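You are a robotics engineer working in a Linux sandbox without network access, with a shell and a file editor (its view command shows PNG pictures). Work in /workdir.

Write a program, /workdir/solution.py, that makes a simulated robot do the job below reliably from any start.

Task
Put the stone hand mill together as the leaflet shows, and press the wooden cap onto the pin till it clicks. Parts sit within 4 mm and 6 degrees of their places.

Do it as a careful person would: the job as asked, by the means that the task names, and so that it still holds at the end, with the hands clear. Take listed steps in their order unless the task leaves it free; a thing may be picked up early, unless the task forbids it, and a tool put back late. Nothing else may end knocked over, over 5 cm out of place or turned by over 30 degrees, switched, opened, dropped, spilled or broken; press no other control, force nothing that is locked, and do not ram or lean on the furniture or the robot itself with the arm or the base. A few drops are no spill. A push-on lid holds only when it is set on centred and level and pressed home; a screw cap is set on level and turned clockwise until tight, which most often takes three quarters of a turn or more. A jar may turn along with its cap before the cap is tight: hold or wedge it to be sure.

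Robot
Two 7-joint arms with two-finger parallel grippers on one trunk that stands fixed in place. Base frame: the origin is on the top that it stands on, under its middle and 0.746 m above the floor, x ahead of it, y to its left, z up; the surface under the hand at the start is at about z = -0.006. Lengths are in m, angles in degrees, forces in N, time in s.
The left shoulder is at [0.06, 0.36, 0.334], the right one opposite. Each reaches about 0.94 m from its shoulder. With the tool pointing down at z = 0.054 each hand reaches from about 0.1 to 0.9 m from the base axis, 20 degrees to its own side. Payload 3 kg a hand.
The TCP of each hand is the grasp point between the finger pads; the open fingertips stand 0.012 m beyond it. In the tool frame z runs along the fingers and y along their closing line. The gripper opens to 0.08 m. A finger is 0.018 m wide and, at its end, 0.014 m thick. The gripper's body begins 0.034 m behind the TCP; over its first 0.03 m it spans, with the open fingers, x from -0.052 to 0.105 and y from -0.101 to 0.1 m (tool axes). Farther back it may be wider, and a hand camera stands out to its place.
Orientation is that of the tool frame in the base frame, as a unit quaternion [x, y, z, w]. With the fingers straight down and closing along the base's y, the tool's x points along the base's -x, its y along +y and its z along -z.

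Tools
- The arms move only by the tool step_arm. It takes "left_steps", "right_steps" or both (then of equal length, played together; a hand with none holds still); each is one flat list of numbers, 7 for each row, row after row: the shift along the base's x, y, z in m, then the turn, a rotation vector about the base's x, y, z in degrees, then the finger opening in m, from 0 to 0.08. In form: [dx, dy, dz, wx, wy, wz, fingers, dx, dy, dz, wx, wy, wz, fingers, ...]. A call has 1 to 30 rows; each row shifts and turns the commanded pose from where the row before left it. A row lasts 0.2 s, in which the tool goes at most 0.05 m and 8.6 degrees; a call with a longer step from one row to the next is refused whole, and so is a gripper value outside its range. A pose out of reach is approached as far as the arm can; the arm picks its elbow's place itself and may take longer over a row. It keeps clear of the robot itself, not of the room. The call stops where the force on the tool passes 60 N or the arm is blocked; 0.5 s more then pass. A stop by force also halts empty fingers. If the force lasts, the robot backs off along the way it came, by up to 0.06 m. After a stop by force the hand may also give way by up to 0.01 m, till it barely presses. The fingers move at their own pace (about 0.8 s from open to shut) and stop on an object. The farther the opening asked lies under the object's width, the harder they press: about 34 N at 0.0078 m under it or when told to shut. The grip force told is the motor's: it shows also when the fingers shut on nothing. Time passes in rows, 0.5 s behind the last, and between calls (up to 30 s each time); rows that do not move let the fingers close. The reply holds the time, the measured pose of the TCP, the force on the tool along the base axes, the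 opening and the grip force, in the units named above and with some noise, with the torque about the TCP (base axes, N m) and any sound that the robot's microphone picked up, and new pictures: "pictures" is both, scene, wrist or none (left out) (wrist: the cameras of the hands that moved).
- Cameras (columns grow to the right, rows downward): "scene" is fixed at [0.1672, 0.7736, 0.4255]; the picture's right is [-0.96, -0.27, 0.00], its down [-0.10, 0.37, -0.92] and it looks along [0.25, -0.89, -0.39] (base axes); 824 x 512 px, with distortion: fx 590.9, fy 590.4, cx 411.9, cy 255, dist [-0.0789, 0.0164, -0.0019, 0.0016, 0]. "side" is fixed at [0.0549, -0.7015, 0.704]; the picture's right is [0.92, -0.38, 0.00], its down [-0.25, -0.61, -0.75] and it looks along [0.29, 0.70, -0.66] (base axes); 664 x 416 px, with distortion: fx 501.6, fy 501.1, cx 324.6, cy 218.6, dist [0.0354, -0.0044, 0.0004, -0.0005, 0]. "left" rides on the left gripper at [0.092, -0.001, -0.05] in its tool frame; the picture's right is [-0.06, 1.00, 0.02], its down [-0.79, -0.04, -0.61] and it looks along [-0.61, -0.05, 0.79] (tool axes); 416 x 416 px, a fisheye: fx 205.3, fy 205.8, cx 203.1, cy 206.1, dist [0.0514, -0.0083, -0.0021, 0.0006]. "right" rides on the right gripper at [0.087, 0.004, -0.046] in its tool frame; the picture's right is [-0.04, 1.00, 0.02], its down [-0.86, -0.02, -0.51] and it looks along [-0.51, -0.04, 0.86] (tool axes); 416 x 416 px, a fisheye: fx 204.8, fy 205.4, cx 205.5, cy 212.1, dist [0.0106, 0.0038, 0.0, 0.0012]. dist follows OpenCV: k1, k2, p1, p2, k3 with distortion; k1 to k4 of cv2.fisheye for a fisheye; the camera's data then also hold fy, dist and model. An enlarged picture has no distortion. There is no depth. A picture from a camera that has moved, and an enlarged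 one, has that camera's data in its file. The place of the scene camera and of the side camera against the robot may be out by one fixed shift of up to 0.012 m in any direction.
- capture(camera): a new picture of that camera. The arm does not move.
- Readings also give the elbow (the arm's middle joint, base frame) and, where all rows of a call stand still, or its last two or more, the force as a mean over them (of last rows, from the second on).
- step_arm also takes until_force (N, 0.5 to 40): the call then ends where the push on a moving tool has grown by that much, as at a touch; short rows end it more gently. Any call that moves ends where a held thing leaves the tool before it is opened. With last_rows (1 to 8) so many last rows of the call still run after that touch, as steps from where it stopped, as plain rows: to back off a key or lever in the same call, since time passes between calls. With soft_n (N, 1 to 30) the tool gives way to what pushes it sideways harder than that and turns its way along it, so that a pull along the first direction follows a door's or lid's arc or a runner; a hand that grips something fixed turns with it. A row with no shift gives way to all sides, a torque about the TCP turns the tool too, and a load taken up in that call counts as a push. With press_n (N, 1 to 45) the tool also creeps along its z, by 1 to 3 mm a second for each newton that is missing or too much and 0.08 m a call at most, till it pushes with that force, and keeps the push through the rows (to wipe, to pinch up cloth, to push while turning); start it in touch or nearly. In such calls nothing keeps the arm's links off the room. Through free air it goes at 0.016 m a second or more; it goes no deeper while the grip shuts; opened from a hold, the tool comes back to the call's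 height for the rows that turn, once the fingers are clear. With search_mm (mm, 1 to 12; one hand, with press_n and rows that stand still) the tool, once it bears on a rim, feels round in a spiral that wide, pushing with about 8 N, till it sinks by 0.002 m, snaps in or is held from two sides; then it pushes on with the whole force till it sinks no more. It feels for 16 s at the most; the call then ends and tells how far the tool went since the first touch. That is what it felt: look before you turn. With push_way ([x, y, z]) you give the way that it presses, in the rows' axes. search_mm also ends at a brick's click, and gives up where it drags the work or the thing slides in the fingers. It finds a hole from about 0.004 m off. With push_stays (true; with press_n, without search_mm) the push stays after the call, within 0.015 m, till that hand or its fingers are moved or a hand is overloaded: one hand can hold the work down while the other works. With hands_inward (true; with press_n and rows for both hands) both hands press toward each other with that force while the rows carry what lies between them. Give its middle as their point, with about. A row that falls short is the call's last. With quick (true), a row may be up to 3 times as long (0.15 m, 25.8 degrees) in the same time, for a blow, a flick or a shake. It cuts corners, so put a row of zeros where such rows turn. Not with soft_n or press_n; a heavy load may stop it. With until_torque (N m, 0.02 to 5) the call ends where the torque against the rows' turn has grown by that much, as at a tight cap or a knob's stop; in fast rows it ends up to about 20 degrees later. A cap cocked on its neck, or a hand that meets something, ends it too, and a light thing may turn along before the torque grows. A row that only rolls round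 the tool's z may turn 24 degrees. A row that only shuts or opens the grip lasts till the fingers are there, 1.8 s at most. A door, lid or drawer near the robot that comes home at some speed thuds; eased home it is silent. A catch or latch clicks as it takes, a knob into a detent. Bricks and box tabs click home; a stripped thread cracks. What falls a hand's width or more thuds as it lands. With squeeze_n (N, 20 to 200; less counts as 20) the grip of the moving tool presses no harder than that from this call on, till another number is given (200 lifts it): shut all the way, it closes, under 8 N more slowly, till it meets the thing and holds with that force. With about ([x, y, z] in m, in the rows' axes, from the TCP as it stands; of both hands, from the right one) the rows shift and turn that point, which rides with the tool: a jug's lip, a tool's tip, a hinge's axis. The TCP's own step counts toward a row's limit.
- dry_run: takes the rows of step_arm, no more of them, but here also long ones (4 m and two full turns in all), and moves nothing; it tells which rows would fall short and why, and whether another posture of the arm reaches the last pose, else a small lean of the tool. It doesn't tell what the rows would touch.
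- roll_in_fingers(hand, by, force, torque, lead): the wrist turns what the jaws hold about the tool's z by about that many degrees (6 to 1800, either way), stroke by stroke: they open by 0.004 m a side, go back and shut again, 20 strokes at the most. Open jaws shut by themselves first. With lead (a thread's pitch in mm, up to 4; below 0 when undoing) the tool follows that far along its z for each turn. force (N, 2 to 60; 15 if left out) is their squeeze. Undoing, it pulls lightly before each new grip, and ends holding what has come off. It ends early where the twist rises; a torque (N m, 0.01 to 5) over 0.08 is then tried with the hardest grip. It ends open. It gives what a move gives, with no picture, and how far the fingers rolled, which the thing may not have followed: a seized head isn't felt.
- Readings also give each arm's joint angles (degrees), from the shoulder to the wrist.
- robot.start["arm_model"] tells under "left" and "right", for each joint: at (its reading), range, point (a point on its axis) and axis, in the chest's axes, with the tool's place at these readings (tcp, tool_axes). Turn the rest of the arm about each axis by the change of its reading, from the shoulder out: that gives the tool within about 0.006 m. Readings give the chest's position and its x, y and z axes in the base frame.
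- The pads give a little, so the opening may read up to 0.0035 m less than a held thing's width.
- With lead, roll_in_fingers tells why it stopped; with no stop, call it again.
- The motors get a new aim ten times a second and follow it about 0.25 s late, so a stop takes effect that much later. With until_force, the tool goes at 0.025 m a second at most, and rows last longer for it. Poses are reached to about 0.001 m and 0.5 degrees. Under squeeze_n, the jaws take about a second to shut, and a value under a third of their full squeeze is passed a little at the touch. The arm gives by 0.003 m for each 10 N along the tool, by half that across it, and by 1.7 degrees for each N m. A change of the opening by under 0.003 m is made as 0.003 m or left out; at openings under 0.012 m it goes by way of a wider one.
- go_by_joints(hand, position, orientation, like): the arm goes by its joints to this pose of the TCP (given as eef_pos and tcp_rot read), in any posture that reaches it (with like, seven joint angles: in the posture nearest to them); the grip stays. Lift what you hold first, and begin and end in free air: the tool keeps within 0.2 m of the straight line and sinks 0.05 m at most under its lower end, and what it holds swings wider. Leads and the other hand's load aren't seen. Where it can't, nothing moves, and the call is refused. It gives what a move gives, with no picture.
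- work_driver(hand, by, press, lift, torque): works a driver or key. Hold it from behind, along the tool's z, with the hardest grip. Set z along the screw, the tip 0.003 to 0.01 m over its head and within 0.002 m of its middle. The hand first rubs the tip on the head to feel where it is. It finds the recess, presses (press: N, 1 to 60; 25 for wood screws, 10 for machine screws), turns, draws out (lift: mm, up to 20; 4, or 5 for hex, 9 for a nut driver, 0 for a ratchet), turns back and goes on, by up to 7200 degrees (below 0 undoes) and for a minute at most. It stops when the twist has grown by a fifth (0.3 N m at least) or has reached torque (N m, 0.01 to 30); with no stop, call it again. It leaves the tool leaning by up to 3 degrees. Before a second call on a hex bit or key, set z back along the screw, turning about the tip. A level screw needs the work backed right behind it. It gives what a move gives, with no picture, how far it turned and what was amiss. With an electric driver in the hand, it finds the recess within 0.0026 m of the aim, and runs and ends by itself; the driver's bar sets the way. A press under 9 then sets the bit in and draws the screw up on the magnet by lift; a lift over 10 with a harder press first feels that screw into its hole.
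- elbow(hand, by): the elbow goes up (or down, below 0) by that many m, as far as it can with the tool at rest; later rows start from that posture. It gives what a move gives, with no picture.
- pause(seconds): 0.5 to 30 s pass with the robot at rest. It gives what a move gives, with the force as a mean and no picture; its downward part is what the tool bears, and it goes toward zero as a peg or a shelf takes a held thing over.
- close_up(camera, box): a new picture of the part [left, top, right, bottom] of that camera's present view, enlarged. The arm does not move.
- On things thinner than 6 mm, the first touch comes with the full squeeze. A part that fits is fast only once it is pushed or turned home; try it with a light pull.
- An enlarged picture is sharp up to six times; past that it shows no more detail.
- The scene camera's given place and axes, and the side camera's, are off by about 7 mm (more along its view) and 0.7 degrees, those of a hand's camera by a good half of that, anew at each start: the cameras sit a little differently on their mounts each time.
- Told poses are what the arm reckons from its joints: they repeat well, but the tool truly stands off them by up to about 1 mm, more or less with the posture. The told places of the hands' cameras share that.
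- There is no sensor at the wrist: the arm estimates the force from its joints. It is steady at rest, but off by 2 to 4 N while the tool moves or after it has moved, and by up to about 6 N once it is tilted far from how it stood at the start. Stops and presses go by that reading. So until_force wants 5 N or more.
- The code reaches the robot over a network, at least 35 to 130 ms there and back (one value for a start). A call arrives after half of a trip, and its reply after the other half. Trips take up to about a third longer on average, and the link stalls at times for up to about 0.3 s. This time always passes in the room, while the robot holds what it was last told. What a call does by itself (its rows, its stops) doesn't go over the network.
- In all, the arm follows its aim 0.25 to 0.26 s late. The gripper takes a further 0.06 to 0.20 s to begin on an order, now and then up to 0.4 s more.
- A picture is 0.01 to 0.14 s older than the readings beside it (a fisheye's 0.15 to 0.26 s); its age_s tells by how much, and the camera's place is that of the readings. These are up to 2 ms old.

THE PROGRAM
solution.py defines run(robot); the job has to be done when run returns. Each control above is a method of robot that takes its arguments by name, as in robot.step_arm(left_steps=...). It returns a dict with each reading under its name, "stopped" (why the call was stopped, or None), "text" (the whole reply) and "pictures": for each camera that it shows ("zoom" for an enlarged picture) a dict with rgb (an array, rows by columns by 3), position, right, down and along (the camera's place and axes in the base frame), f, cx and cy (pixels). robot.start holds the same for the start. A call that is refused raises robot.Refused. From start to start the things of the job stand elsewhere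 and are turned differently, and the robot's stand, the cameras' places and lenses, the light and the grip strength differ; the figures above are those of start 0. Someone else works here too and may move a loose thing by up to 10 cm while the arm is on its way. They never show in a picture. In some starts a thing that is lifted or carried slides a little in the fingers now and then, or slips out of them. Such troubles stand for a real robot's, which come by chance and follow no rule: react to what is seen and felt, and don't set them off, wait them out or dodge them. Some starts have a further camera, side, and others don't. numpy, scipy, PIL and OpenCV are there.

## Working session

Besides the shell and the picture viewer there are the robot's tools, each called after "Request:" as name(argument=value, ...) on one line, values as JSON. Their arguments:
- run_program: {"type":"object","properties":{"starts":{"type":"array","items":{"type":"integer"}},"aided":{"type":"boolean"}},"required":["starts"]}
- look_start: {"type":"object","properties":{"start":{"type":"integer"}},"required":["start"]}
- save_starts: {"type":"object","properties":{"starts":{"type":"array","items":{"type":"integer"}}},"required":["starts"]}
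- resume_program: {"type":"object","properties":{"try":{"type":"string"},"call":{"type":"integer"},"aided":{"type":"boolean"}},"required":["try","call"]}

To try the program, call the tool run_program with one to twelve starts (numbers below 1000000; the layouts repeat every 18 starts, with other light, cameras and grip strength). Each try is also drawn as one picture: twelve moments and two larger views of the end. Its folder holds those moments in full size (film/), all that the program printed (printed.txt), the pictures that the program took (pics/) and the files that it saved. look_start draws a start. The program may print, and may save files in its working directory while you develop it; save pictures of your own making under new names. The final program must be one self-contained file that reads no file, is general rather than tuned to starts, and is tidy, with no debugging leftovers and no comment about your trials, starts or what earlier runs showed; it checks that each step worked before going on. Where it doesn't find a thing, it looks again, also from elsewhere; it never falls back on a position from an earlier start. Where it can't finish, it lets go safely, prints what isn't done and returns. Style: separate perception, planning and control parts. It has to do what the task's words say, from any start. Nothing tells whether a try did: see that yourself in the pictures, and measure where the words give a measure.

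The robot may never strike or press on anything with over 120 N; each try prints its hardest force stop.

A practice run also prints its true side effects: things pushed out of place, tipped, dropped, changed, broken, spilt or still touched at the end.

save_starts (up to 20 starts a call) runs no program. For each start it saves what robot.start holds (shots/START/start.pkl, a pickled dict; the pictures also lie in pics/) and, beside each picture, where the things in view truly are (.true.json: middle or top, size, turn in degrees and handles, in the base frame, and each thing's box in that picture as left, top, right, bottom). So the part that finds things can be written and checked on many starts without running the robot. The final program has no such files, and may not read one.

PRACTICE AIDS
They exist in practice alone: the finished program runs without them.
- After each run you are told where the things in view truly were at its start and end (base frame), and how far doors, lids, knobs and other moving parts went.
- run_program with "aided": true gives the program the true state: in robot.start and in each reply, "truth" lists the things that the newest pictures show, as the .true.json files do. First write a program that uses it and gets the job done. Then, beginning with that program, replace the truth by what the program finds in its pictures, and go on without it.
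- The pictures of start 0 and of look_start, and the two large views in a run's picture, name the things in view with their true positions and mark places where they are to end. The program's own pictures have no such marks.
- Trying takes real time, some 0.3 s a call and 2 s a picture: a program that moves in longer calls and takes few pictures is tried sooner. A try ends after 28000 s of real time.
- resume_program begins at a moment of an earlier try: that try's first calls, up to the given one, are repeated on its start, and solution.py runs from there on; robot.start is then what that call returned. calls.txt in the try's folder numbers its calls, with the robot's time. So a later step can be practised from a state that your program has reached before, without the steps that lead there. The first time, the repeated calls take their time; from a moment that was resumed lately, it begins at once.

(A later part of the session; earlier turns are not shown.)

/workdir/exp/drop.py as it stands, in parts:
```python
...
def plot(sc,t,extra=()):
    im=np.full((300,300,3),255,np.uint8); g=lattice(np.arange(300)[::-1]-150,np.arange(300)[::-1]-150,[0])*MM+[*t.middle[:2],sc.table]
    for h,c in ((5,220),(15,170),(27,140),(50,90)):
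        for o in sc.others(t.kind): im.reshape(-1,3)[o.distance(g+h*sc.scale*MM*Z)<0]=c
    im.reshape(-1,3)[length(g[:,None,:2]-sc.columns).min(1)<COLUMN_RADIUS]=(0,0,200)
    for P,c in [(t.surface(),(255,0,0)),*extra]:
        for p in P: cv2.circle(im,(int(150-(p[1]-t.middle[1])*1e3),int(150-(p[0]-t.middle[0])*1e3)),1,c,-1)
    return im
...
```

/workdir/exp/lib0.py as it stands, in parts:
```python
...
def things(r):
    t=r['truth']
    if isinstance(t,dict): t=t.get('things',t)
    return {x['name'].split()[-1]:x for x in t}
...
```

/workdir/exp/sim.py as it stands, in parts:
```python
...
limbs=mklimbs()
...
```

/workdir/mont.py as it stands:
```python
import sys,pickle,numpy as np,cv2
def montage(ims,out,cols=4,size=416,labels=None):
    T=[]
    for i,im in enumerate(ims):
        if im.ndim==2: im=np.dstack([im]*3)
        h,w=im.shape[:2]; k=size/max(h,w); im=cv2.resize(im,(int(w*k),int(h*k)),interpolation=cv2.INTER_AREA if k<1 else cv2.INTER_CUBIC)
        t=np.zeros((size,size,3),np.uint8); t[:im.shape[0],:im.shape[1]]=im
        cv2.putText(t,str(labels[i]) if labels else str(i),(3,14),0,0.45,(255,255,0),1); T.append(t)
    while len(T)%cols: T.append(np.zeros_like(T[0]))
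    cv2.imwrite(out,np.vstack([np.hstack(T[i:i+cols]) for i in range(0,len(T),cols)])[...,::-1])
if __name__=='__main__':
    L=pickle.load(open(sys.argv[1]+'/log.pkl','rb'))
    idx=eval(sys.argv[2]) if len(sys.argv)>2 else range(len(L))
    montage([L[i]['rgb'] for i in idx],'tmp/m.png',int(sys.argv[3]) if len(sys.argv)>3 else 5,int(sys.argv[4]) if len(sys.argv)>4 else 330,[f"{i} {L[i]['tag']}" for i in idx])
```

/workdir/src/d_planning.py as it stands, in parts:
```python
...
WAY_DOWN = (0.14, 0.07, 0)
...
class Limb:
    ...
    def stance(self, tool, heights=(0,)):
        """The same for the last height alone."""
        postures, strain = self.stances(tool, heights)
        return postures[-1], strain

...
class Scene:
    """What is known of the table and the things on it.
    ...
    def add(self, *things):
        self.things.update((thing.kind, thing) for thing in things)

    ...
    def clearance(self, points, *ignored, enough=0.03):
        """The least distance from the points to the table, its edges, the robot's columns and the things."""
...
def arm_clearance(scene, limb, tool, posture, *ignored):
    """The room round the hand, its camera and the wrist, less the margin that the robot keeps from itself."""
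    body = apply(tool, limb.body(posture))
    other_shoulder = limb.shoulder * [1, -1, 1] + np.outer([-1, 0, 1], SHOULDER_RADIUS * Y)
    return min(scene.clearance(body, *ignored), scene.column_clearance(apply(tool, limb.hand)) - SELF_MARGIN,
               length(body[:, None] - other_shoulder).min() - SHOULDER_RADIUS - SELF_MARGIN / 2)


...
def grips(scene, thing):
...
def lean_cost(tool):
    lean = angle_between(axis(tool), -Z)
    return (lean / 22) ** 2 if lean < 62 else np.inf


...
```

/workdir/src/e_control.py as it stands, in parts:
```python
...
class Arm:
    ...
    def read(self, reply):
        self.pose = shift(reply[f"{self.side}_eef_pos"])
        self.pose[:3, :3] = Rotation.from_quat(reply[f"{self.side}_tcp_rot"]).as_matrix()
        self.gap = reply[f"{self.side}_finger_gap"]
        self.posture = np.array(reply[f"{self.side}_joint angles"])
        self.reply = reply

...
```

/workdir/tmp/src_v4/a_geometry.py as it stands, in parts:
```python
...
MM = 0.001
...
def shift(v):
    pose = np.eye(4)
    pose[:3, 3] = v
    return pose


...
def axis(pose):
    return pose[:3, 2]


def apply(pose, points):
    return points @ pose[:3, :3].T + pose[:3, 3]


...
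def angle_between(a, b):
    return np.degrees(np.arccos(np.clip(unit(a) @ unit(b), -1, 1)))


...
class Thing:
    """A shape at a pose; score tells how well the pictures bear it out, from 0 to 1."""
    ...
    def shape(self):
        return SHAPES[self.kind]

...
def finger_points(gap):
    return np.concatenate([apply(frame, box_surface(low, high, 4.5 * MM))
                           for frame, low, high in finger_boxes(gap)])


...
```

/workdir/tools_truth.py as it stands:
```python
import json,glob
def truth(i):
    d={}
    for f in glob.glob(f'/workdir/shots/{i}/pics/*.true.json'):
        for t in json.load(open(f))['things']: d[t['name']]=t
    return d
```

```bash
cd /workdir; for d in runs/022_start23 runs/022_start25 runs/029_start68 runs/030_start68 runs/030_start73 runs/030_start76 runs/034_start62 runs/034_start78 runs/034_start80 runs/035_start5; do echo "== $d"; grep -v " ask " $d/trace.txt | grep -E "> grasp|> pick|slipped|identify|measure_base" | grep -B1 -A2 -E "slipped|measure_base" | grep -v "^--" | cut -c1-150 | grep -E "measure_base|grasp|pick|slipped|identify" | head -12; done
```

```text
== runs/022_start23
[37s c33 p7]   measure_base base([276.4  -0.3  28.1] y-0 t0.0 q0.69) 2.6s
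[92s c67 p16]   identify stone([249.  266.2  24.3] y150 t0.1 q0.76) 3.6s
[181s c125 p31]   identify handle([ 420.3 -226.1   46.5] y0 t0.2 q0.85) 2.2s
[322s c195 p48] > pick right stone([249.  266.2  24.3] y150 t0.1 q0.76)
[349s c210 p50] !! the stone slipped out of the fingers
[403s c246 p59]   identify stone([249.4 265.2  24.1] y149 t0.1 q0.73) 4.6s
[420s c256 p62] > pick right stone([249.4 265.2  24.1] y149 t0.1 q0.73)
[446s c271 p64] !! the stone slipped out of the fingers
[500s c305 p73]   identify stone([248.6 264.4  24.3] y149 t0.1 q0.74) 4.4s
[516s c315 p76] > pick right stone([248.6 264.4  24.3] y149 t0.1 q0.74)
== runs/022_start25
[38s c32 p7]   measure_base base([263.2  65.9  19.5] y-0 t0.0 q0.74) 2.6s
[96s c65 p16]   identify stone([272.3 354.1  15.4] y180 t0.3 q0.62) 3.1s
[112s c76 p19]   identify stone([261.5  65.6  56.7] y-45 t2.5 q0.20) 4.1s
[506s c302 p72] > pick left bridge([385.  500.7   0.8] y163 t90.4 q0.77)
[541s c320 p75] !! the bridge slipped out of the fingers
[602s c351 p84]   identify bridge([440.5 440.4  -0.8] y25 t179.4 q0.88) 4.0s
[619s c362 p87] > pick left bridge([440.5 440.4  -0.8] y25 t179.4 q0.88)
== runs/029_start68
[36s c33 p7]   measure_base base([284.3  17.5  20.3] y0 t0.0 q0.80) 2.2s
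[85s c62 p16]   identify stone([252.8 270.2  16.5] y-62 t0.1 q0.79) 3.3s
[164s c117 p31]   identify handle([ 420.  -172.4   36.8] y-1 t0.1 q0.86) 2.1s
[234s c147 p40] > pick left pin([ 300.8 -178.5   34. ] y0 t0.3 q0.79)
[273s c167 p43] !! the pin slipped out of the fingers
[326s c205 p52]   identify pin([398.5 -46.7  -1.1] y-71 t90.2 q0.75) 2.0s
[353s c225 p58]   identify pin([398.5 -46.5  -1.4] y-18 t90.1 q0.80) 2.1s
== runs/030_start68
[36s c34 p7]   measure_base base([284.2  17.6  20.2] y-0 t0.0 q0.80) 2.2s
[88s c66 p16]   identify stone([252.6 270.2  16.4] y-61 t0.2 q0.82) 3.5s
[167s c124 p31]   identify handle([ 420.  -172.4   37.3] y0 t0.1 q0.88) 2.0s
[304s c203 p51] > pick right stone([252.6 270.2  16.4] y-61 t0.2 q0.82)
[336s c221 p53] !! the stone slipped out of the fingers
[355s c235 p56]   identify stone([253.  269.7  16.4] y-63 t0.2 q0.82) 4.1s
[372s c251 p62] > pick right stone([253.  269.7  16.4] y-63 t0.2 q0.82)
== runs/030_start73
[39s c35 p7]   measure_base base([354.   97.1  28.4] y-1 t0.0 q0.68) 2.5s
[92s c67 p16]   identify stone([338.9 367.1  25.8] y-7 t0.2 q0.79) 3.1s
[174s c123 p31]   identify handle([ 249.8 -259.5   45. ] y7 t0.1 q0.90) 1.4s
[300s c195 p51] > pick right stone([338.9 367.1  25.8] y-7 t0.2 q0.79)
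[325s c210 p53] !! the stone slipped out of the fingers
[344s c224 p56]   identify stone([340.  369.   25.8] y-5 t0.1 q0.77) 4.3s
[362s c240 p62] > pick right stone([340.  369.   25.8] y-5 t0.1 q0.77)
[432s c286 p70] > pick right bridge([ 427.3 -206.1   13.5] y36 t7.7 q0.95)
[459s c302 p73] !! the bridge slipped out of the fingers
[514s c337 p82]   identify bridge([ 431.8 -205.     8.4] y37 t179.9 q0.94) 4.5s
[530s c348 p85] > pick left bridge([ 431.8 -205.     8.4] y37 t179.9 q0.94)
== runs/030_start76
[35s c31 p7]   measure_base base([278.1 120.4  19.5] y-1 t0.0 q0.74) 2.1s
[88s c63 p16]   identify stone([261.3 374.3  16.2] y72 t0.1 q0.80) 3.5s
[166s c114 p31]   identify handle([ 223.8 -274.4   36.5] y-3 t0.1 q0.91) 1.8s
[284s c171 p48] > pick left pin([ 279.3 -117.6   33.4] y-0 t0.1 q0.86)
[319s c191 p51] !! the pin slipped out of the fingers
[369s c222 p60]   identify pin([ 279.2 -116.8   33.4] y0 t0.1 q0.88) 2.4s
[382s c231 p63] > pick right pin([ 279.2 -116.8   33.4] y0 t0.1 q0.88)
== runs/034_start62
[38s c33 p7]   measure_base base([354.3 -32.8  22.9] y-0 t0.0 q0.66) 2.3s
[92s c65 p16]   identify handle([ 278.7 -251.5   52.1] y-1 t0.1 q0.90) 2.0s
[120s c75 p19]   identify bridge([ 326.3 -417.3    1.6] y170 t180.0 q0.89) 4.0s
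[314s c199 p51] > grasp right stone([299.7 204.9  18.6] y104 t0.1 q0.81)
[342s c216 p54] !! the stone slipped out of the fingers
[395s c249 p63]   identify stone([300.7 210.1  18.6] y98 t0.0 q0.82) 4.3s
[414s c265 p69] > grasp right stone([300.7 210.1  18.6] y98 t0.0 q0.82)
== runs/034_start78
[38s c35 p7]   measure_base base([350.7 -25.8  19.9] y0 t0.0 q0.77) 2.4s
[89s c65 p16]   identify handle([ 436.  -234.1   36.2] y-4 t0.3 q0.85) 1.6s
[113s c72 p18]   identify bridge([ 248.6 -388.8    0.4] y97 t0.9 q0.86) 2.3s
[478s c303 p72] > grasp right bridge([159.8  -7.6   2.1] y-103 t179.8 q0.94)
[504s c319 p75] !! the bridge slipped out of the fingers
[564s c356 p84]   identify bridge([200.4  -0.2   2.1] y21 t89.4 q0.77) 4.2s
[578s c365 p87] > grasp right bridge([200.4  -0.2   2.1] y21 t89.4 q0.77)
[648s c405 p94] > grasp right bridge([309.8 148.6  12.2] y61 t90.1 q0.91)
[689s c425 p97] !! the bridge slipped out of the fingers
[752s c462 p106]   identify bridge([368.8 149.5  11.5] y16 t89.6 q0.83) 5.4s
[770s c473 p109] > grasp left bridge([368.8 149.5  11.5] y16 t89.6 q0.83)
== runs/034_start80
[39s c34 p7]   measure_base base([355.1 -34.5  22.9] y0 t0.0 q0.72) 2.3s
[92s c67 p16]   identify handle([ 278.3 -252.3   52.3] y7 t0.1 q0.93) 2.0s
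[119s c77 p19]   identify bridge([ 325.5 -417.4    2. ] y169 t0.3 q0.86) 3.6s
[307s c197 p51] > grasp right stone([300.8 205.3  18.6] y104 t0.1 q0.75)
[334s c214 p54] !! the stone slipped out of the fingers
[390s c250 p63]   identify stone([288.9 203.7  18.7] y101 t0.1 q0.76) 4.3s
[408s c265 p69] > grasp right stone([288.9 203.7  18.7] y101 t0.1 q0.76)
== runs/035_start5
[36s c33 p7]   measure_base base([276.1  -0.9  27.4] y1 t0.0 q0.74) 2.6s
[86s c63 p16]   identify handle([ 419.  -226.4   45.7] y-1 t0.1 q0.85) 1.8s
[111s c72 p19]   identify bridge([ 406.5 -352.4    7.2] y88 t91.1 q0.84) 3.5s
[581s c379 p92] > grasp left bridge([291.1 260.7  17.5] y87 t89.4 q0.75)
[614s c396 p95] !! the bridge slipped out of the fingers
[669s c431 p104]   identify bridge([219.8 279.3  17.4] y49 t89.0 q0.85) 4.4s
[685s c441 p107] > grasp left bridge([219.8 279.3  17.4] y49 t89.0 q0.85)
[714s c457 p110] !! the bridge slipped out of the fingers
[778s c498 p119]   identify bridge([ 411.4 -205.6   43.1] y-60 t87.4 q0.22) 4.7s
[798s c510 p122]   identify bridge([245.4 309.9  17.6] y61 t88.8 q0.83) 4.1s
```

```bash
cd /workdir && cat src/c_finding.py; cat exp/drop.py; cat exp/par.sh; cat exp/sim.py
```

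```text
# How each thing may rest: its tilt, and the turns to try with it (degrees).
ATTITUDES = {
    "base": [(0, [0])],
    "stone": [(0, range(0, 180, 15))],
    "pin": [(0, [0]), (90, range(0, 360, 10))],
    "bridge": [(0, range(0, 180, 8)), (10, range(0, 360, 10)), (90, range(0, 90, 30))],
    "cap": [(0, [0]), (90, range(0, 360, 60)), (180, [0])],
    "handle": [(0, [0]), (86, range(0, 360, 10))],
    "board": [(0, range(0, 90, 3))],
    "leaflet": [(0, range(-24, 25, 2))],
}
SIZES = np.arange(0.88, 1.13, 0.04)
CELL = 0.06
CERTAIN, RECOGNISED, STILL_THERE, FAINT = 0.68, 0.55, 0.42, 0.35


def doubted(thing, obstacles):
    """The thing with its score lowered as far as it cuts into others."""
    return replace(thing, score=thing.score - thing.overlap(obstacles))


def candidates(kind, scales, spots, views, obstacles=(), count=1):
    """The likeliest places of a thing that rests near one of the spots, the best first."""
    guesses = [Thing(kind, turn(yaw * Z) @ turn(tilt * Y), scale).set_down(0 * Z)
               for scale in scales for tilt, yaws in ATTITUDES[kind] for yaw in yaws]
    steps = span_of(CELL / 2, 3 * MM)
    found = sweep(guesses, spots, lattice(steps, steps, [0]), views, obstacles)[:150]
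    return distinct(best_first(doubted(thing, obstacles) for thing in found), 0.02, count)


def look_alikes(thing):
    """The thing in those poses that are hard to tell apart from afar."""
    turns = {
        "stone": [0 * Z, 180 * Z],
        "pin": [0 * X, 180 * X],
        "handle": [0 * X, 180 * X],
        "bridge": [angle * X for angle in range(0, 180, 30)],
        "cap": [0 * X, 180 * X, *(apply(turn(angle * Z), 90 * X) for angle in range(0, 360, 60))],
        "rack": [angle * Z for angle in range(0, 360, 90)],
    }.get(thing.kind, [0 * Z])
    return [thing.moved(turn_about(thing.middle, thing.pose[:3, :3] @ degrees)) for degrees in turns]


def refine(guess, views, obstacles):
    """The exact pose of a thing that lies within a centimetre of the guess, from close views."""
    freedom = SLIDING if guess.kind == "base" else FREE
    rough = fit(guess, views, freedom, 6 * MM, obstacles)
    starts = [guess, *(rough.moved(shift(step * axis(rough.pose))) for step in span_of(freedom[2] / 2, 5 * MM))]
    return best_first(doubted(fit(start, views, freedom, 3 * MM, obstacles), obstacles) for start in starts)[0]


def identify(guess, views, obstacles):
    """The same for a thing that may also lie another way round."""
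    return best_first([refine(thing, views, obstacles) for thing in look_alikes(guess)])[0]


def overview(views, spots):
    """The base and the leaflet, roughly; nothing unless both are seen."""
    found = candidates("base", SIZES, spots, views) + candidates("leaflet", [1.0], spots, views)
    return found if len(found) == 2 and found[0].score > 0.46 and found[1].score > 0.38 else []


def measure_base(face, views):
    """The base, with its size, from close views and a first guess at the middle of its face."""
    guesses = [Thing("base", shift(face - BED_HEIGHT * scale * MM * Z), scale) for scale in SIZES]
    best = best_first([fit(guess, views[:3], LEVEL_AND_SIZE, 6 * MM) for guess in guesses])[0]
    return fit(best, views, LEVEL_AND_SIZE, 2 * MM)


def find_board(views, spots, scale, obstacles):
    """The board that lies near one of the spots, with sockets or without; nothing if none is seen."""
    found = candidates("board", [scale], spots, views, obstacles)
    if not found:
        return []
    racks = [fit(rack, views, SLIDING) for rack in look_alikes(replace(found[0], kind="rack"))]
    racks = best_first(racks)
    if racks[0].score > racks[-1].score + 0.06 and racks[0].score > 0.3:
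        return racks[:1]
    near = spots[length(spots - found[0].middle) < 1.5 * CELL]
    return [board for board in candidates("board", SIZES, near, views, obstacles) if board.score > 0.45]


def track(thing, view, obstacles):
    """A thing that may have slid a little since it was measured."""
    return best_first([fit(thing, [view], TRACKED, reach * MM, obstacles) for reach in (1.5, 3, 6)])[0]


def find_held(thing, view, obstacles):
    """A part between the fingers, where it may have slid along the pads or turned about their line.

    One view hardly tells such a turn from a slide, so a large slip is believed only where it fits clearly better."""
    def best_fit(starts, reaches, slide, swivel):
        give = 0.1 if thing.kind in ("stone", "bridge") else 0.01
        freedom = (slide, 1 * MM, slide, give, swivel, give, 0)
        return best_first(fit(start, [view], freedom, reach * MM, obstacles, view.tool)
                          for start in starts for reach in reaches)[0]

    firm, slipped = best_fit([thing], (2, 5), 1 * MM, 0.005), best_fit([thing], (2, 5), 4 * MM, 0.2)
    if max(firm.score, slipped.score) < CERTAIN:
        sag = 8 * X if thing.kind == "stone" else 15 * Y
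        starts = [thing.moved(view.tool @ shift(np.array([x, 0, z]) * MM) @ turn(sign * sag) @ inverse(view.tool))
                  for x, z, sign in lattice((-6, 0, 6), (0, 6), (-1, 0, 1))]
        slipped = best_first([slipped, best_fit(starts, (5,), 4 * MM, 0.2)])[0]
    return slipped if slipped.score > firm.score + 0.08 else firm
exec(open('exp/sim.py').read().split("if __name__")[0])
def dropped(n,kind,seed):
    rng=np.random.default_rng([n,seed]); sc=mkscene(n)
    for k in SEATS:
        if k==kind: break
        sc.add(sc.things[k].at(sc.seat(k)))
    t0=sc.things[kind]; base=sc.things['base']
    while True:
        tilt={'pin':[90],'handle':[86],'cap':[0,90,90,180],'bridge':[0]}[kind]
        R=turn(rng.uniform(0,360)*Z)@turn(rng.choice(tilt)*Y)@turn((kind=='bridge')*rng.choice([0,90])*X)
        p=t0.middle+rng.uniform(0,0.5)*(base.middle-t0.middle)+apply(turn(rng.uniform(0,360)*Z),X)*rng.uniform(0.02,0.13); p[2]=sc.table
        if length((p-base.middle)[:2])<0.085: continue
        t=t0.at(R); on=[b for b in sc.others() if b.kind in('rack','board') and b.distance(p+5*MM*Z)<0]
        if on: p[2]+=10*on[0].mm
        steps=[(0,0)]+[(d,a) for d in np.arange(1,50,1.5) for a in range(0,360,30)]
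        for d,a in steps:
            c=t.set_down(p+apply(turn(a*Z),X)*d*MM); S=np.concatenate([c.surface(),apply(c.pose,c.shape.core[::5]*c.mm)])
            if length((c.middle-base.middle)[:2])>0.09 and all(o.distance(S).min()>-0.3*MM for o in sc.others(kind) if length(o.middle-c.middle)<o.extent+c.extent) and sc.column_clearance(S)>0 and mast_clearance(S)>0: break
        else: continue
        sc.add(c); return sc,c
def anygrip(sc,t):
    for g in sorted(grips(sc,t),key=lambda g:g.cost+lean_cost(g.tool)):
        if g.cost+lean_cost(g.tool)>26: break
        if sc.clearance(apply(g.tool,finger_points(round(g.opening,3))),t.kind,enough=6*MM)<1*MM: continue
        for l in limbs.values():
            c=g.cost+posture_cost(l,g.tool)
            if c<26 and c+crowding_cost(sc,l,g.tool,g.opening,t)<28: return c
def plot(sc,t,extra=()):
    im=np.full((300,300,3),255,np.uint8); g=lattice(np.arange(300)[::-1]-150,np.arange(300)[::-1]-150,[0])*MM+[*t.middle[:2],sc.table]
    for h,c in ((5,220),(15,170),(27,140),(50,90)):
        for o in sc.others(t.kind): im.reshape(-1,3)[o.distance(g+h*sc.scale*MM*Z)<0]=c
    im.reshape(-1,3)[length(g[:,None,:2]-sc.columns).min(1)<COLUMN_RADIUS]=(0,0,200)
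    for P,c in [(t.surface(),(255,0,0)),*extra]:
        for p in P: cv2.circle(im,(int(150-(p[1]-t.middle[1])*1e3),int(150-(p[0]-t.middle[0])*1e3)),1,c,-1)
    return im
if __name__=='__main__':
    kind,seeds=eval(sys.argv[1]); bad=[]; tot=0; t0=time.time()
    for seed in seeds:
        for n in range(18):
            sc,t=dropped(n,kind,seed); tot+=1
            if anygrip(sc,t) is None: bad.append((f'{n}/{seed}',plot(sc,t)))
    print(kind,len(bad),'of',tot,[b[0] for b in bad],round(time.time()-t0))
    if bad: montage([b[1] for b in bad[:28]],f'tmp/drop_{kind}.png',7,220,[b[0] for b in bad[:28]])
#!/bin/bash
# par.sh script listA listB
export OMP_NUM_THREADS=1 OPENBLAS_NUM_THREADS=1; cd /workdir
(timeout 570 python3 $1 "$2" > tmp/o1.txt 2>&1 &  timeout 570 python3 $1 "$3" > tmp/o2.txt 2>&1; wait); cat tmp/o1.txt tmp/o2.txt
exec(open('exp/off.py').read())
model,chest,_=pickle.load(open('runs/019_start11/q.pkl','rb'))
S0=pickle.load(open('shots/0/start.pkl','rb'))
def mklimbs():
    L={}
    for s in ('right','left'):
        cam=HandCamera(S0['pictures'][s],shift(S0[s+'_eef_pos'])@FINGERS_DOWN)
        L[s]=Limb(np.add(chest,model[s]['point'][0]),model[s],cam)
    return L
limbs=mklimbs()
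def at_mid(kind,R,s,c): t=Thing(kind,R,s); return t.moved(shift(np.array(c)-t.middle))
def mkscene(n):
    T={k.split()[-1] if 'board' not in k else k.split()[0]:v for k,v in {**truth((n+18)%36),**truth(n)}.items()}
    b=T['base']; s=b['size'][0]/0.21; sc=Scene([l.shoulder for l in limbs.values()],b['centre'][1]); sc.table=tz=b['foot_top_z'][0]; sc.scale=s
    foot=lambda v:np.array([*v['centre'][:2],tz]); yaw=lambda v,d=0:turn((v['yaw']+d)*Z)
    sc.add(Thing('base',shift(foot(b)),s),Thing('leaflet',shift(foot(T['leaflet']))@yaw(T['leaflet'],90)@shift(-0.0965*X)))
    if 'beech' in T: sc.add(Thing('rack',shift(foot(T['beech']))@yaw(T['beech']),s))
    if 'square' in T: sc.add(Thing('board',shift(foot(T['square']))@yaw(T['square']),T['square']['size'][0]/0.18))
    for k,name in (('stone','millstone'),('pin','pin'),('cap','cap'),('handle','handle'),('bridge','bridge')):
        v=T[name]; t=v['tilt']; opts=[yaw(v)]
        if t>3: opts=[yaw(v)@turn(sg*t*(X if k=='bridge' and t>16 else Y)) for sg in (1,-1)]
        c=[at_mid(k,R,s,v['centre']) for R in opts]
        c=min(c,key=lambda x:-min(o.distance(x.surface()).min() for o in sc.others()))
        c=c.moved(shift(max(tz-c.surface()[:,2].min(),0)*Z)); sc.add(c)
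    return sc
def descend(limb,q,tool,h):
    """min-norm IK down from h above tool"""
    for z in np.linspace(h,0,6): q=limb.settle(shift(z*Z)@tool,q,False)
    return q
def swivel(limb,q):
    q=q*limb.signs; return np.degrees(np.arcsin((turn(q[0]*Z)@turn(q[1]*Y)@turn(q[2]*Z))[2,1]))
def play(sc,verbose=True):
    out=[]; ok=True
    for kind in SEATS:
        [x.barred.clear() for x in limbs.values()]; txt=kind[:3]; t0=time.time()
        for step in range(9):
            thing=sc.things[kind]; p=next_move(sc,limbs,thing)
            if p is None: txt+=' NONE'; ok=False; break
            l=limbs[p.side]; q=l.settle(shift([0.44,np.clip(l.shoulder[1],sc.midline-0.42,sc.midline+0.42),0.58])@FINGERS_DOWN,np.array([0,-28,0,110,0,98,0.]),True)
            end=p.end; f=finger_points(round(p.grip.opening,3))
            a=crossing(sc,l,q,p.grip.tool,f)
            if a is None: l.barred.append(p.grip.tool); txt+=' x1'; continue
            q=descend(l,a[-1],p.grip.tool,l.tool(a[-1])[2,3]-p.grip.tool[2,3]); del sc.things[kind]
            b=crossing(sc,l,q,end,np.concatenate([f,to_local(p.grip.tool,thing.surface())])); sc.add(thing)
            if b is None: l.barred.append(end); txt+=' x2'; continue
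            q2=descend(l,b[-1],end,l.tool(b[-1])[2,3]-end[2,3])
            txt+=f" {p.side[0]}{p.cost:.0f}"
            la,lb=angle_between(axis(p.grip.tool),-Z),angle_between(axis(end),-Z)
            if la+lb>1: txt+=f"({la:.0f}>{lb:.0f})"
            for x in (q,q2):
                if abs(swivel(l,x))>10 or abs(x[4])>100 or x[3]>170 or not -200<x[6]<110 or x[5]<-28: txt+=f"[sw{swivel(l,x):.0f} q{x[2]:.0f},{x[3]:.0f},{x[4]:.0f},{x[5]:.0f},{x[6]:.0f}]"
            sc.add(p.goal)
            if p.final: break
        if p and p.final: sc.add(p.goal.moved(shift(-STROKES[kind].short*thing.mm*Z)))
        else: sc.add(thing.at(sc.seat(kind))); ok=False
        out.append(txt+(f" {time.time()-t0:.0f}s" if time.time()-t0>4 else ''))
    return ok,' | '.join(out)
if __name__=='__main__' and len(sys.argv)>1:
    for n in eval(sys.argv[1]): print(n,play(mkscene(n))[1],flush=True)
```

```bash
cd /workdir && cat exp/off.py | head -40; cat > exp/stuck.py <<'EOF'
exec(open('exp/drop.py').read().split("if __name__=='__main__':\n    kind")[0])
def load(run):
    T,table,s,mid=pickle.load(open(f'runs/{run}/scene.pkl','rb')); sc=Scene([l.shoulder for l in limbs.values()],mid); sc.table=table; sc.scale=s
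    sc.add(*(Thing(k,p,q) for k,(p,q) in T.items())); return sc
def margins(sc,t,n=6):
    out=[]
    for g in grips(sc,t):
        if lean_cost(g.tool)==np.inf: continue
        f=min(sc.clearance(apply(shift(h*Z)@g.tool,finger_points(round(g.opening,3))),t.kind,enough=6*MM) for h in (0,0.015,0.04))
        if f<-3*MM: continue
        for sd,l in limbs.items():
            q,s=l.stance(g.tool,WAY_DOWN)
            if s==np.inf: continue
            a=arm_clearance(sc,l,g.tool,q,t.kind)
            out.append((min(f-MM,a-5*MM)*1e3,f*1e3,a*1e3,g.cost,angle_between(axis(g.tool),-Z),s,sd,g.opening*1e3))
    out.sort(reverse=True); print(len(out),sum(o[0]>0 for o in out))
    for o in out[:n]: print('   ',[round(float(x),1) if not isinstance(x,str) else x for x in o])
    for o in sorted([o for o in out if o[0]>0],key=lambda o:o[3]+(o[4]/22)**2+o[5])[:3]: print('  cheap',[round(float(x),1) if not isinstance(x,str) else x for x in o])
if __name__=='__main__':
    ims=[]
    for run,k in eval(sys.argv[1]):
        sc=load(run); t=sc.things[k]; print(run,t.middle,t.tilt,sc.scale); margins(sc,t,3); ims.append(plot(sc,t))
    montage(ims,f'tmp/stuck{len(sys.argv[1])%2}.png',4,300)
EOF
exp/par.sh exp/stuck.py "[('035_start0','cap'),('035_start2','pin')]" "[('035_start5','cap'),('035_start9','cap') ]"
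```

```text
import sys,pickle,time,glob; sys.path.insert(0,'/workdir')
exec('\n'.join(open(f).read() for f in sorted(glob.glob('/workdir/src/*.py'))))
from mont import montage
from tools_truth import truth
np.set_printoptions(suppress=True,linewidth=200,precision=4)
def draw(view,things,obs=(),k=2):
    im=view.picture['rgb'].astype(np.float32); im=np.clip(im*(120/np.median(im.mean(2)+1))**0.7,0,255).astype(np.uint8)
    im=cv2.resize(im,None,fx=k,fy=k,interpolation=cv2.INTER_CUBIC)
    for t in things:
        p,_=visible_outline(t,view,[o for o in obs if o is not t])
        for u in view.project(p): cv2.circle(im,tuple(np.round(((u+.5)*k-.5)*8).astype(int)),8,(0,255,0),-1,cv2.LINE_AA,3)
    return im
def desc(t): return 'None' if t is None else f"{t.kind} o={np.round(origin(t.pose)*1e3,1)} mid={np.round(t.middle*1e3,1)} yaw={heading(t.pose[:3,0]):.1f} tilt={t.tilt:.1f} s={t.scale:.4f} score={t.score:.2f}"
def load(run):
    L=pickle.load(open(f'/workdir/runs/{run}/log.pkl','rb')); cams={}; V=[]
    for z in L:
        key=z['told_mount'].tobytes()
        if key not in cams:
            c=HandCamera.__new__(HandCamera); c.lens=dict(z['lens'],rgb=np.zeros((416,416,3))); c.told_mount=z['told_mount']; c.correction=z['correction']; cams[key]=c
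        v=View(z,cams[key],z['gap']); v.tag=z['tag']; V.append(v)
    return V
def tr(i): return {k.split()[-1] if 'board' not in k else k.split()[0]:v for k,v in truth(i%18).items()}
035_start0 [ 0.3403 -0.0292  0.0189] 89.47893980585248 0.9789315851264223
1152 0
    [-1.0, -0.0, 4.4, 11.4, 22.0, 1.6, 'right', 39.7]
    [-1.0, -0.0, 4.4, 11.4, 22.0, 1.5, 'left', 39.7]
    [-1.0, -0.0, 4.4, 11.4, 22.0, 0.7, 'right', 39.7]
035_start2 [ 0.3441 -0.0632 -0.0003] 90.10249659672846 1.077729673862988
104 1
    [0.2, 1.2, 8.1, 10.2, 22.0, 0.1, 'left', 75.7]
    [-0.6, 0.4, 9.4, 12.0, 22.0, 0.1, 'left', 75.7]
    [-0.6, 0.4, 5.3, 12.0, 22.0, 1.9, 'left', 75.7]
  cheap [0.2, 1.2, 8.1, 10.2, 22.0, 0.1, 'left', 75.7]
035_start5 [ 0.3612 -0.0255  0.0228] 175.02356705460386 1.06283676851664
1692 0
    [-0.3, 0.7, 5.5, 1.2, 22.5, 0.5, 'left', 39.6]
    [-0.3, 0.7, 5.5, 1.2, 22.5, 0.4, 'right', 39.6]
    [-0.3, 0.7, 5.5, 1.7, 22.5, 0.5, 'left', 39.6]
035_start9 [0.3042 0.0845 0.0205] 107.79628524313111 1.072055717435337
0 0
```

```bash
cd /workdir && cp -r src tmp/src_v5 && exp/par.sh exp/drop.py "'pin',range(5)" "'cap',range(5)"; exp/par.sh exp/drop.py "'handle',range(4)" "'bridge',range(4)"
```

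```text
pin 6 of 90 ['2/0', '17/1', '10/2', '5/3', '12/3', '16/3'] 82
cap 5 of 90 ['0/0', '1/0', '16/0', '13/2', '13/4'] 79
handle 1 of 72 ['14/2'] 53
bridge 3 of 72 ['17/0', '2/3', '3/3'] 95
```

```bash
cd /workdir && python3 -c "
import cv2,numpy as np
I=[cv2.imread(f'tmp/drop_{k}.png') for k in ('pin','cap','handle','bridge')]
print([i.shape for i in I])
I=[I[0][:,:1320],I[1][:,:1320],np.hstack([I[2][:,:220],I[3][:,:1100]])]
W=max(i.shape[1] for i in I)
cv2.imwrite('tmp/m.png',np.vstack([np.pad(i,((0,0),(0,W-i.shape[1]),(0,0))) for i in I]))"
```

```text
[(220, 1540, 3), (220, 1540, 3), (220, 1540, 3), (220, 1540, 3)]
```

View /workdir/tmp/m.png

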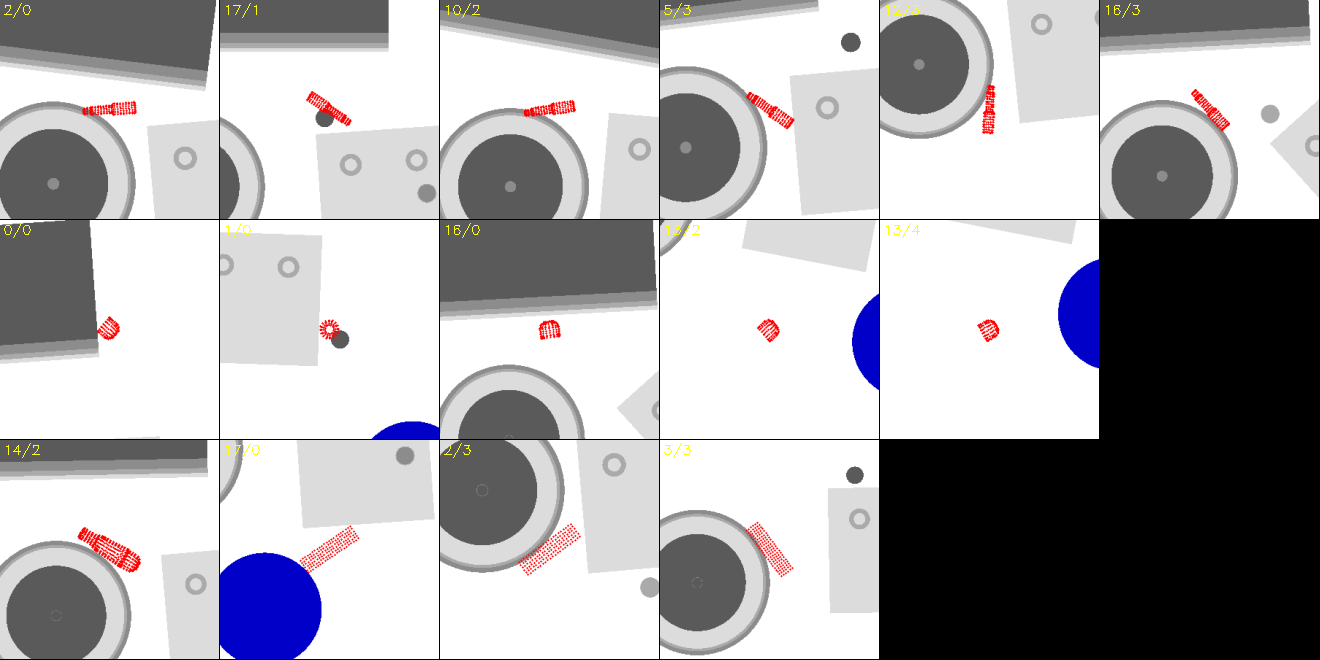

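```bash
cd /workdir && cat src/b_perception.py; grep -v " ask " runs/035_start5/trace.txt | grep -B4 "no longer where" | cut -c1-170 | head -24
```

```text
# ======================================================================================
# Perception
# ======================================================================================

EDGE_CONTRAST = 0.02
DIRECTIONS = 12
VIEW_SLACK = 0.3 * MM


def camera_pose(picture):
    pose = shift(picture["position"])
    axes = np.column_stack([picture["right"], picture["down"], picture["along"]])
    pose[:3, :3] = Rotation.from_matrix(axes).as_matrix()
    return pose


def lens_project(lens, points):
    """Pixels of points given in the camera's frame."""
    centre = np.array([lens["cx"], lens["cy"]])
    if lens.get("model") != "fisheye":
        return points[..., :2] / np.maximum(points[..., 2:], 1e-4) * lens["f"] + centre
    angle = np.arctan2(length(points[..., :2]), points[..., 2])[..., None]
    bent = angle * np.polyval([*lens["dist"][::-1], 1], np.minimum(angle, 1.4) ** 2)
    return unit(points[..., :2]) * bent * [lens["f"], lens["fy"]] + centre


def sample(image, pixels):
    pixels = np.clip(pixels, -1e4, 1e4).astype(np.float32)
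    return cv2.remap(image, pixels[..., 0], pixels[..., 1], cv2.INTER_LINEAR)


def peak_offset(before, peak, after):
    return np.clip(0.5 * (before - after) / np.minimum(before - 2 * peak + after, -1e-9), -1, 1)


class HandCamera:
    """A hand's camera: its told place on the tool, and the correction that calibration finds."""

    def __init__(self, picture, tool):
        self.lens = picture
        self.told_mount = inverse(tool) @ camera_pose(picture)
        self.correction = np.eye(4)

    @property
    def mount(self):
        return self.told_mount @ self.correction

    def preview(self, tool, gap):
        """A view that tells what the camera would see from a tool pose."""
        right, down, along, position = (tool @ self.told_mount)[:3].T
        return View(dict(self.lens, right=right, down=down, along=along, position=position), self, gap)

    def frame(self, tool, points, margin):
        """The square part of the camera's picture that holds the points with a margin round them."""
        local = to_local(tool @ self.mount, points)
        pixels = lens_project(self.lens, local)
        size = min(self.lens["rgb"].shape[:2])
        half = np.ptp(pixels, axis=0).max() / 2 + self.lens["f"] * margin / length(local).min()
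        half = np.clip(half, size / 14, size / 3)
        centre = np.clip((pixels.min(0) + pixels.max(0)) / 2, half, size - half)
        return [int(v) for v in (*(centre - half), *(centre + half))]


class View:
    """One picture of a hand camera."""

    def __init__(self, picture, camera, gap):
        self.picture, self.camera, self.gap = picture, camera, gap
        self.told_pose = camera_pose(picture)
        self.tool = self.told_pose @ inverse(camera.told_mount)
        self.size = np.array(picture["rgb"].shape[1::-1])

    @property
    def pose(self):
        return self.told_pose @ self.camera.correction

    @property
    def eye(self):
        return origin(self.pose)

    def project(self, points):
        return lens_project(self.picture, to_local(self.pose, points))

    def on_level(self, pixels, height):
        """Where the rays through pixels of an enlarged picture meet a level plane."""
        flat = (pixels - [self.picture["cx"], self.picture["cy"]]) / self.picture["f"]
        rays = np.column_stack([flat, np.ones(len(flat))]) @ self.pose[:3, :3].T
        return self.eye + rays * (height - self.eye[2]) / rays[:, 2:]

    def linearise(self, points, tangents):
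        """Pixels of edge points, their change per metre of shift, and the edges' normals."""
        pixels = self.project(points[:, None] + np.vstack([0 * Z, 1e-4 * np.eye(3)]))
        rate = (pixels[:, 1:] - pixels[:, :1]) / 1e-4
        along = unit(np.einsum("ni,nij->nj", tangents, rate))
        return pixels[:, 0], rate, along[:, ::-1] * [-1, 1]

    def shows(self, points, obstacles=()):
        """Which points lie in the picture, hidden neither by the hand nor by the obstacles."""
        pixels = self.project(points)
        shown = ((pixels > 4) & (pixels < self.size - 5)).all(1)
        shown &= unit(points - self.eye) @ axis(self.pose) > 0.5
        for frame, low, high in [*finger_boxes(self.gap), PALM_BOX]:
            eye = to_local(self.tool @ frame, self.eye)
            rays = to_local(self.tool @ frame, points) - eye + 1e-12
            near, far = (low - 0.7 * MM - eye) / rays, (high + 0.7 * MM - eye) / rays
            enter, leave = np.minimum(near, far).max(1), np.maximum(near, far).min(1)
            shown &= ~((enter < leave) & (enter < 1) & (leave > 0))
        steps = np.cumsum(np.linspace(1, 9, 28))[:, None] * MM
        for thing in obstacles:
            trail = points[shown, None] + unit(self.eye - points[shown])[:, None] * steps
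            near = length(trail - thing.middle) < thing.extent
            near[near] = thing.distance(trail[near]) < -0.15 * MM
            shown[shown] = ~near.any(1)
        return shown

    @cached_property
    def colour(self):
        return cv2.GaussianBlur(self.picture["rgb"].astype(np.float32), (0, 0), 0.9)

    @cached_property
    def tensor(self):
        """Products of the colour gradients (xx, xy, yy), relative to the brightness nearby."""
        level = 8 * (cv2.GaussianBlur(self.colour.mean(2), (0, 0), 8)[..., None] + 15)
        gx = cv2.Sobel(self.colour, cv2.CV_32F, 1, 0) / level
        gy = cv2.Sobel(self.colour, cv2.CV_32F, 0, 1) / level
        gx, gy = (2 * g - g.mean(2, keepdims=True) for g in (gx, gy))
        return np.dstack([(gx * gx).mean(2), (gx * gy).mean(2), (gy * gy).mean(2)])

    @staticmethod
    def contrast(tensor, nx, ny):
        """The strength of an edge with this normal; edges that run another way count for nothing."""
        xx, xy, yy = np.moveaxis(tensor, -1, 0)
        across = xx * nx * nx + 2 * xy * nx * ny + yy * ny * ny
        return np.sqrt(np.maximum(across - 5 * (xx + yy - across), 0))

    def profiles(self, pixels, normals, offsets):
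        """Edge strength at offsets along each normal, averaged over a short piece of the edge."""
        line = pixels[:, None] + normals[:, None] * offsets[:, None]
        along = normals[:, None, ::-1] * [-1, 1]
        tensor = sum(sample(self.tensor, line + k * along) for k in (-1.5, 0, 1.5)) / 3
        return self.contrast(tensor, normals[:, :1], normals[:, 1:])

    @cached_property
    def edge_maps(self):
        """For each direction, how surely such an edge passes within a pixel or so."""
        maps = []
        for angle in np.arange(DIRECTIONS) * np.pi / DIRECTIONS:
            strength = self.contrast(self.tensor, np.cos(angle), np.sin(angle)).astype(np.float32)
            usual = cv2.GaussianBlur(strength, (0, 0), 7)
            sure = strength / (strength + usual + EDGE_CONTRAST)
            maps.append(cv2.GaussianBlur(cv2.dilate(sure, np.ones((3, 3))), (0, 0), 0.6))
        return np.array(maps)


def visible_outline(thing, view, obstacles):
    points, tangents = thing.outline(view.eye)
    shown = view.shows(points, [thing, *obstacles])
    return points[shown], tangents[shown]


def match_edges(view, points, tangents, reach):
    """For each outline point: its offset to the picture's edge nearby (pixels), how sure that
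    edge is, and how the offset changes when the point shifts."""
    pixels, rate, normals = view.linearise(points, tangents)
    gain = np.einsum("nij,nj->ni", rate, normals)
    span = np.clip(reach * np.median(length(gain)), 2, 40)
    offsets = np.arange(-np.ceil(span) - 1, np.ceil(span) + 2)
    strength = view.profiles(pixels, normals, offsets)
    before, middle, after = strength[:, :-2], strength[:, 1:-1], strength[:, 2:]
    sure = middle / (middle + EDGE_CONTRAST) * ((middle >= before) & (middle > after))
    best = np.arange(len(points)), (sure * np.exp(-(offsets[1:-1] / span) ** 2)).argmax(1)
    return offsets[1:-1][best[1]] + peak_offset(before[best], middle[best], after[best]), sure[best], gain, span


def agreement(thing, views, nudges, obstacles):
    """How much of the thing's visible outline lies on edges of the pictures, from 0 to 1."""
    marks = []
    for view, nudge in zip(views, nudges):
        points, tangents = visible_outline(thing, view, obstacles)
        if len(points) >= 8:
            offset, sure, _, span = match_edges(view, points + nudge, tangents, 0.8 * MM)
            marks.append(np.minimum(2 * sure, 1) * np.exp(-(offset / (0.6 * span)) ** 2))
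    return float(np.concatenate(marks).mean()) if marks else 0.0


FREE = (0.02, 0.02, 0.02, 0.5, 0.5, 0.5, 0)
SLIDING = (0.02, 0.02, 0, 0, 0, 0.5, 0)
TRACKED = (0.02, 0.02, VIEW_SLACK, 0, 0, 0.5, 0)
LEVEL_AND_SIZE = (0.02, 0.02, 0.02, 0, 0, 0.5, 0.1)


def fit(thing, views, freedom=FREE, reach=4 * MM, obstacles=(), frame=np.eye(4)):
    """Move the thing till its outline lies on the pictures' edges.

    freedom tells how far it is expected to shift (m) and turn (rad) along the axes of frame,
    and to change in size. The arm's poses are a little off, so each of several views gets a nudge of its own."""
    spread = np.diag(np.array(freedom, float))
    spread[:3], spread[3:6] = frame[:3, :3] @ spread[:3], frame[:3, :3] @ spread[3:6]
    slack = VIEW_SLACK * (len(views) > 1)
    travelled, nudges = np.zeros(7 + 3 * len(views)), np.zeros((len(views), 3))
    for window in np.geomspace(reach, 0.7 * MM, 9):
        rows, offsets, weights, spans = [], [], [], []
        for view, nudge, own in zip(views, nudges, np.eye(len(views))):
            points, tangents = visible_outline(thing, view, obstacles)
            if len(points) < 8:
                continue
            offset, sure, gain, span = match_edges(view, points + nudge, tangents, window)
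            arm = points - thing.middle
            rates = np.column_stack([gain, np.cross(arm, gain), dot(arm, gain)]) @ spread
            rows.append(np.column_stack([rates, np.kron(own, slack * gain)]))
            offsets.append(offset)
            weights.append(0.2 * sure ** 2)
            spans.append(np.full(len(points), span))
        if not rows:
            return replace(thing, score=0.0)
        rows, offsets, weights, spans = map(np.concatenate, (rows, offsets, weights, spans))
        step = np.zeros_like(travelled)
        for softness in (1, 0.5, 0.3, 0.3):
            weighted = rows.T * weights / (1 + ((offsets - rows @ step) / (softness * spans)) ** 2) ** 2
            step = np.linalg.solve(weighted @ rows + np.eye(len(step)), weighted @ offsets - travelled)
        travelled += step
        change, nudges = spread @ step[:7], slack * travelled[7:].reshape(-1, 3)
        grown = replace(thing, scale=thing.scale * (1 + change[6]))
        thing = grown.moved(shift(thing.middle + change[:3]) @ turn(np.degrees(change[3:6])) @ shift(-grown.middle))
    return replace(thing, score=agreement(thing, views, nudges, obstacles))


def sweep(guesses, spots, shifts, views, obstacles=()):
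    """Try each guess, moved to each spot and by each small shift; the best matches come first."""
    found = []
    detail = 48 if len(guesses) > 30 else 96
    shifts = shifts.astype(np.float32)
    for spot in spots:
        things = [guess.moved(shift(spot)) for guess in guesses]
        top = things[0].middle + Z * min(things[0].extent, 0.03)
        seeing = [view for view in views if view.shows(top[None], obstacles)[0]]
        seeing = sorted(seeing, key=lambda view: length(view.eye - spot) / view.picture["f"])[:4]
        if len(seeing) < min(2, len(views)):
            continue
        total = np.full((len(things), len(shifts)), 0.15)
        for view in seeing:
            outlines = [np.stack(thing.outline(view.eye)) for thing in things]
            points, tangents = np.concatenate(
                [line[:, np.linspace(0, line.shape[1] - 1, detail).astype(int)] for line in outlines], 1)
            pixels, rate, normals = view.linearise(points, tangents)
            way = np.round(np.arctan2(normals[:, 1], normals[:, 0]) / np.pi * DIRECTIONS).astype(int) % DIRECTIONS
            column, row = (np.clip((pixels[:, i:i + 1] + 0.5).astype(np.float32)
                                   + rate[..., i].astype(np.float32) @ shifts.T, 0, view.size[i] - 1).astype(np.int32)
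                           for i in (0, 1))
            marks = view.edge_maps.ravel()[(way[:, None] * view.size[1] + row) * view.size[0] + column]
            total += marks.reshape(len(things), detail, -1).mean(1)
        total /= len(seeing) + 0.5
        for i in np.argsort(-total.max(1))[:4]:
            found.append(replace(things[i].moved(shift(shifts[total[i].argmax()])), score=total[i].max()))
    return best_first(found)


def best_first(things):
    return sorted(things, key=lambda thing: -thing.score)


def distinct(things, spacing, count):
    kept = []
    for thing in things:
        if all(length(thing.middle - other.middle) > spacing for other in kept):
            kept.append(thing)
        if len(kept) == count:
            break
    return kept


def match_speckles(views, centre, radius, reach):
    """Pixels of the same patches of a stone's speckled top in all views: (patch, view, 2)."""
    pitch, half = 0.4 * MM, 22
    ticks = span_of(radius + reach + 0.012, pitch)
    ground = centre + np.dstack([*np.meshgrid(ticks, ticks), np.zeros((len(ticks),) * 2)])
    pitch, slack = ticks[1] - ticks[0], round(reach / pitch)
    flats = []
    for view in views:
        grey = np.log(sample(view.colour, view.project(ground)).mean(2) + 10)
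        flats.append(np.clip(grey - cv2.GaussianBlur(grey, (0, 0), 4), -0.1, 0.1))
    patches = []
    for k, angle in enumerate(np.radians(np.arange(0, 360, 15))):
        out = np.array([np.cos(angle), np.sin(angle)]) * radius * (1 - 0.2 * (k % 2))
        x, y = np.round(len(ticks) // 2 + out / pitch).astype(int)
        patch, wide = flats[0][y - half:y + half + 1, x - half:x + half + 1], half + slack
        pixels = []
        for view, flat in zip(views, flats):
            match = cv2.matchTemplate(flat[y - wide:y + wide + 1, x - wide:x + wide + 1], patch, cv2.TM_CCOEFF_NORMED)
            i, j = np.add(cv2.minMaxLoc(match[1:-1, 1:-1])[3], 1)
            if match[j, i] > 0.5:
                moved = [i + peak_offset(*match[j, i - 1:i + 2]) - slack,
                         j + peak_offset(*match[j - 1:j + 2, i]) - slack, 0]
                pixels.append(view.project(ground[y, x] + np.array(moved) * pitch))
        if len(pixels) == len(views):
            patches.append(pixels)
    return np.array(patches)


def calibrate(camera, views, centre, radius, height_known):
    """Correct the camera's place so that its views of a level speckled face agree.

    Returns the face's height, or None if they cannot be made to agree."""
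    def scatter(values):
        camera.correction = shift(values[:3] * MM) @ turn(values[3:6])
        points = np.array([view.on_level(patches[:, k], values[6] * MM)[:, :2] for k, view in enumerate(views)])
        return np.concatenate([(points - points.mean(0)).ravel() / MM, 0.05 * values[:3], 0.5 * values[3:6],
                               20 * height_known * (values[6:] - centre[2] / MM)])

    camera.correction = np.eye(4)
    values = np.array([0, 0, 0, 0, 0, 0, centre[2] / MM])
    for reach in (32 * MM, 3 * MM):
        patches = match_speckles(views, np.array([*centre[:2], values[6] * MM]), radius, reach)
        if len(patches) < 6:
            break
        values = least_squares(scatter, values, loss="soft_l1", f_scale=0.2).x
        error = np.median(np.abs(scatter(values)))
    else:
        if error < 0.3:
            return values[6] * MM
    camera.correction = np.eye(4)
    return None


[1217s c775 p178] > advance cap
[1217s c775 p178]   choose Plan(right cost 6.4 grip 1.2 lean 22>20 stage -> cap([ 315.  -430.7    8.2] y179 t180.0 q0.71)) 11.5s
[1217s c775 p178] > grasp right cap([361.2 -25.6  22.4] y179 t175.6 q0.71)
[1244s c781 p179]   track cap([361.2 -25.6  22.4] y179 t175.6 q0.00) 0.0s
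[1244s c781 p179] !! the cap is no longer where it was
--
[1274s c802 p185] > advance cap
[1274s c802 p185]   choose Plan(right cost 6.8 grip 1.2 lean 22>21 stage -> cap([ 315.  -430.7    8.2] y176 t180.0 q0.68)) 11.8s
[1274s c802 p185] > grasp right cap([361.2 -25.3  22.4] y176 t175.6 q0.68)
[1297s c807 p186]   track cap([361.2 -25.3  22.4] y176 t175.6 q0.00) 0.0s
[1297s c807 p186] !! the cap is no longer where it was
--
[1328s c828 p192] > advance cap
[1328s c828 p192]   choose Plan(right cost 6.9 grip 1.2 lean 22>21 stage -> cap([ 315.  -430.7    8.2] y176 t180.0 q0.73)) 12.4s
[1328s c828 p192] > grasp right cap([361.2 -25.6  22.1] y176 t175.4 q0.73)
[1352s c834 p193]   track cap([361.2 -25.6  22.1] y176 t175.4 q0.00) 0.0s
[1352s c834 p193] !! the cap is no longer where it was
--
[1384s c856 p199] > advance cap
[1384s c856 p199]   choose Plan(right cost 7.2 grip 1.2 lean 22>21 stage -> cap([ 315.  -430.7    8.2] y175 t180.0 q0.73)) 12.8s
[1384s c856 p199] > grasp right cap([361.2 -25.5  22.3] y175 t175.3 q0.73)
[1409s c861 p200]   track cap([361.2 -25.5  22.3] y175 t175.3 q0.00) 0.0s
[1409s c861 p200] !! the cap is no longer where it was
```

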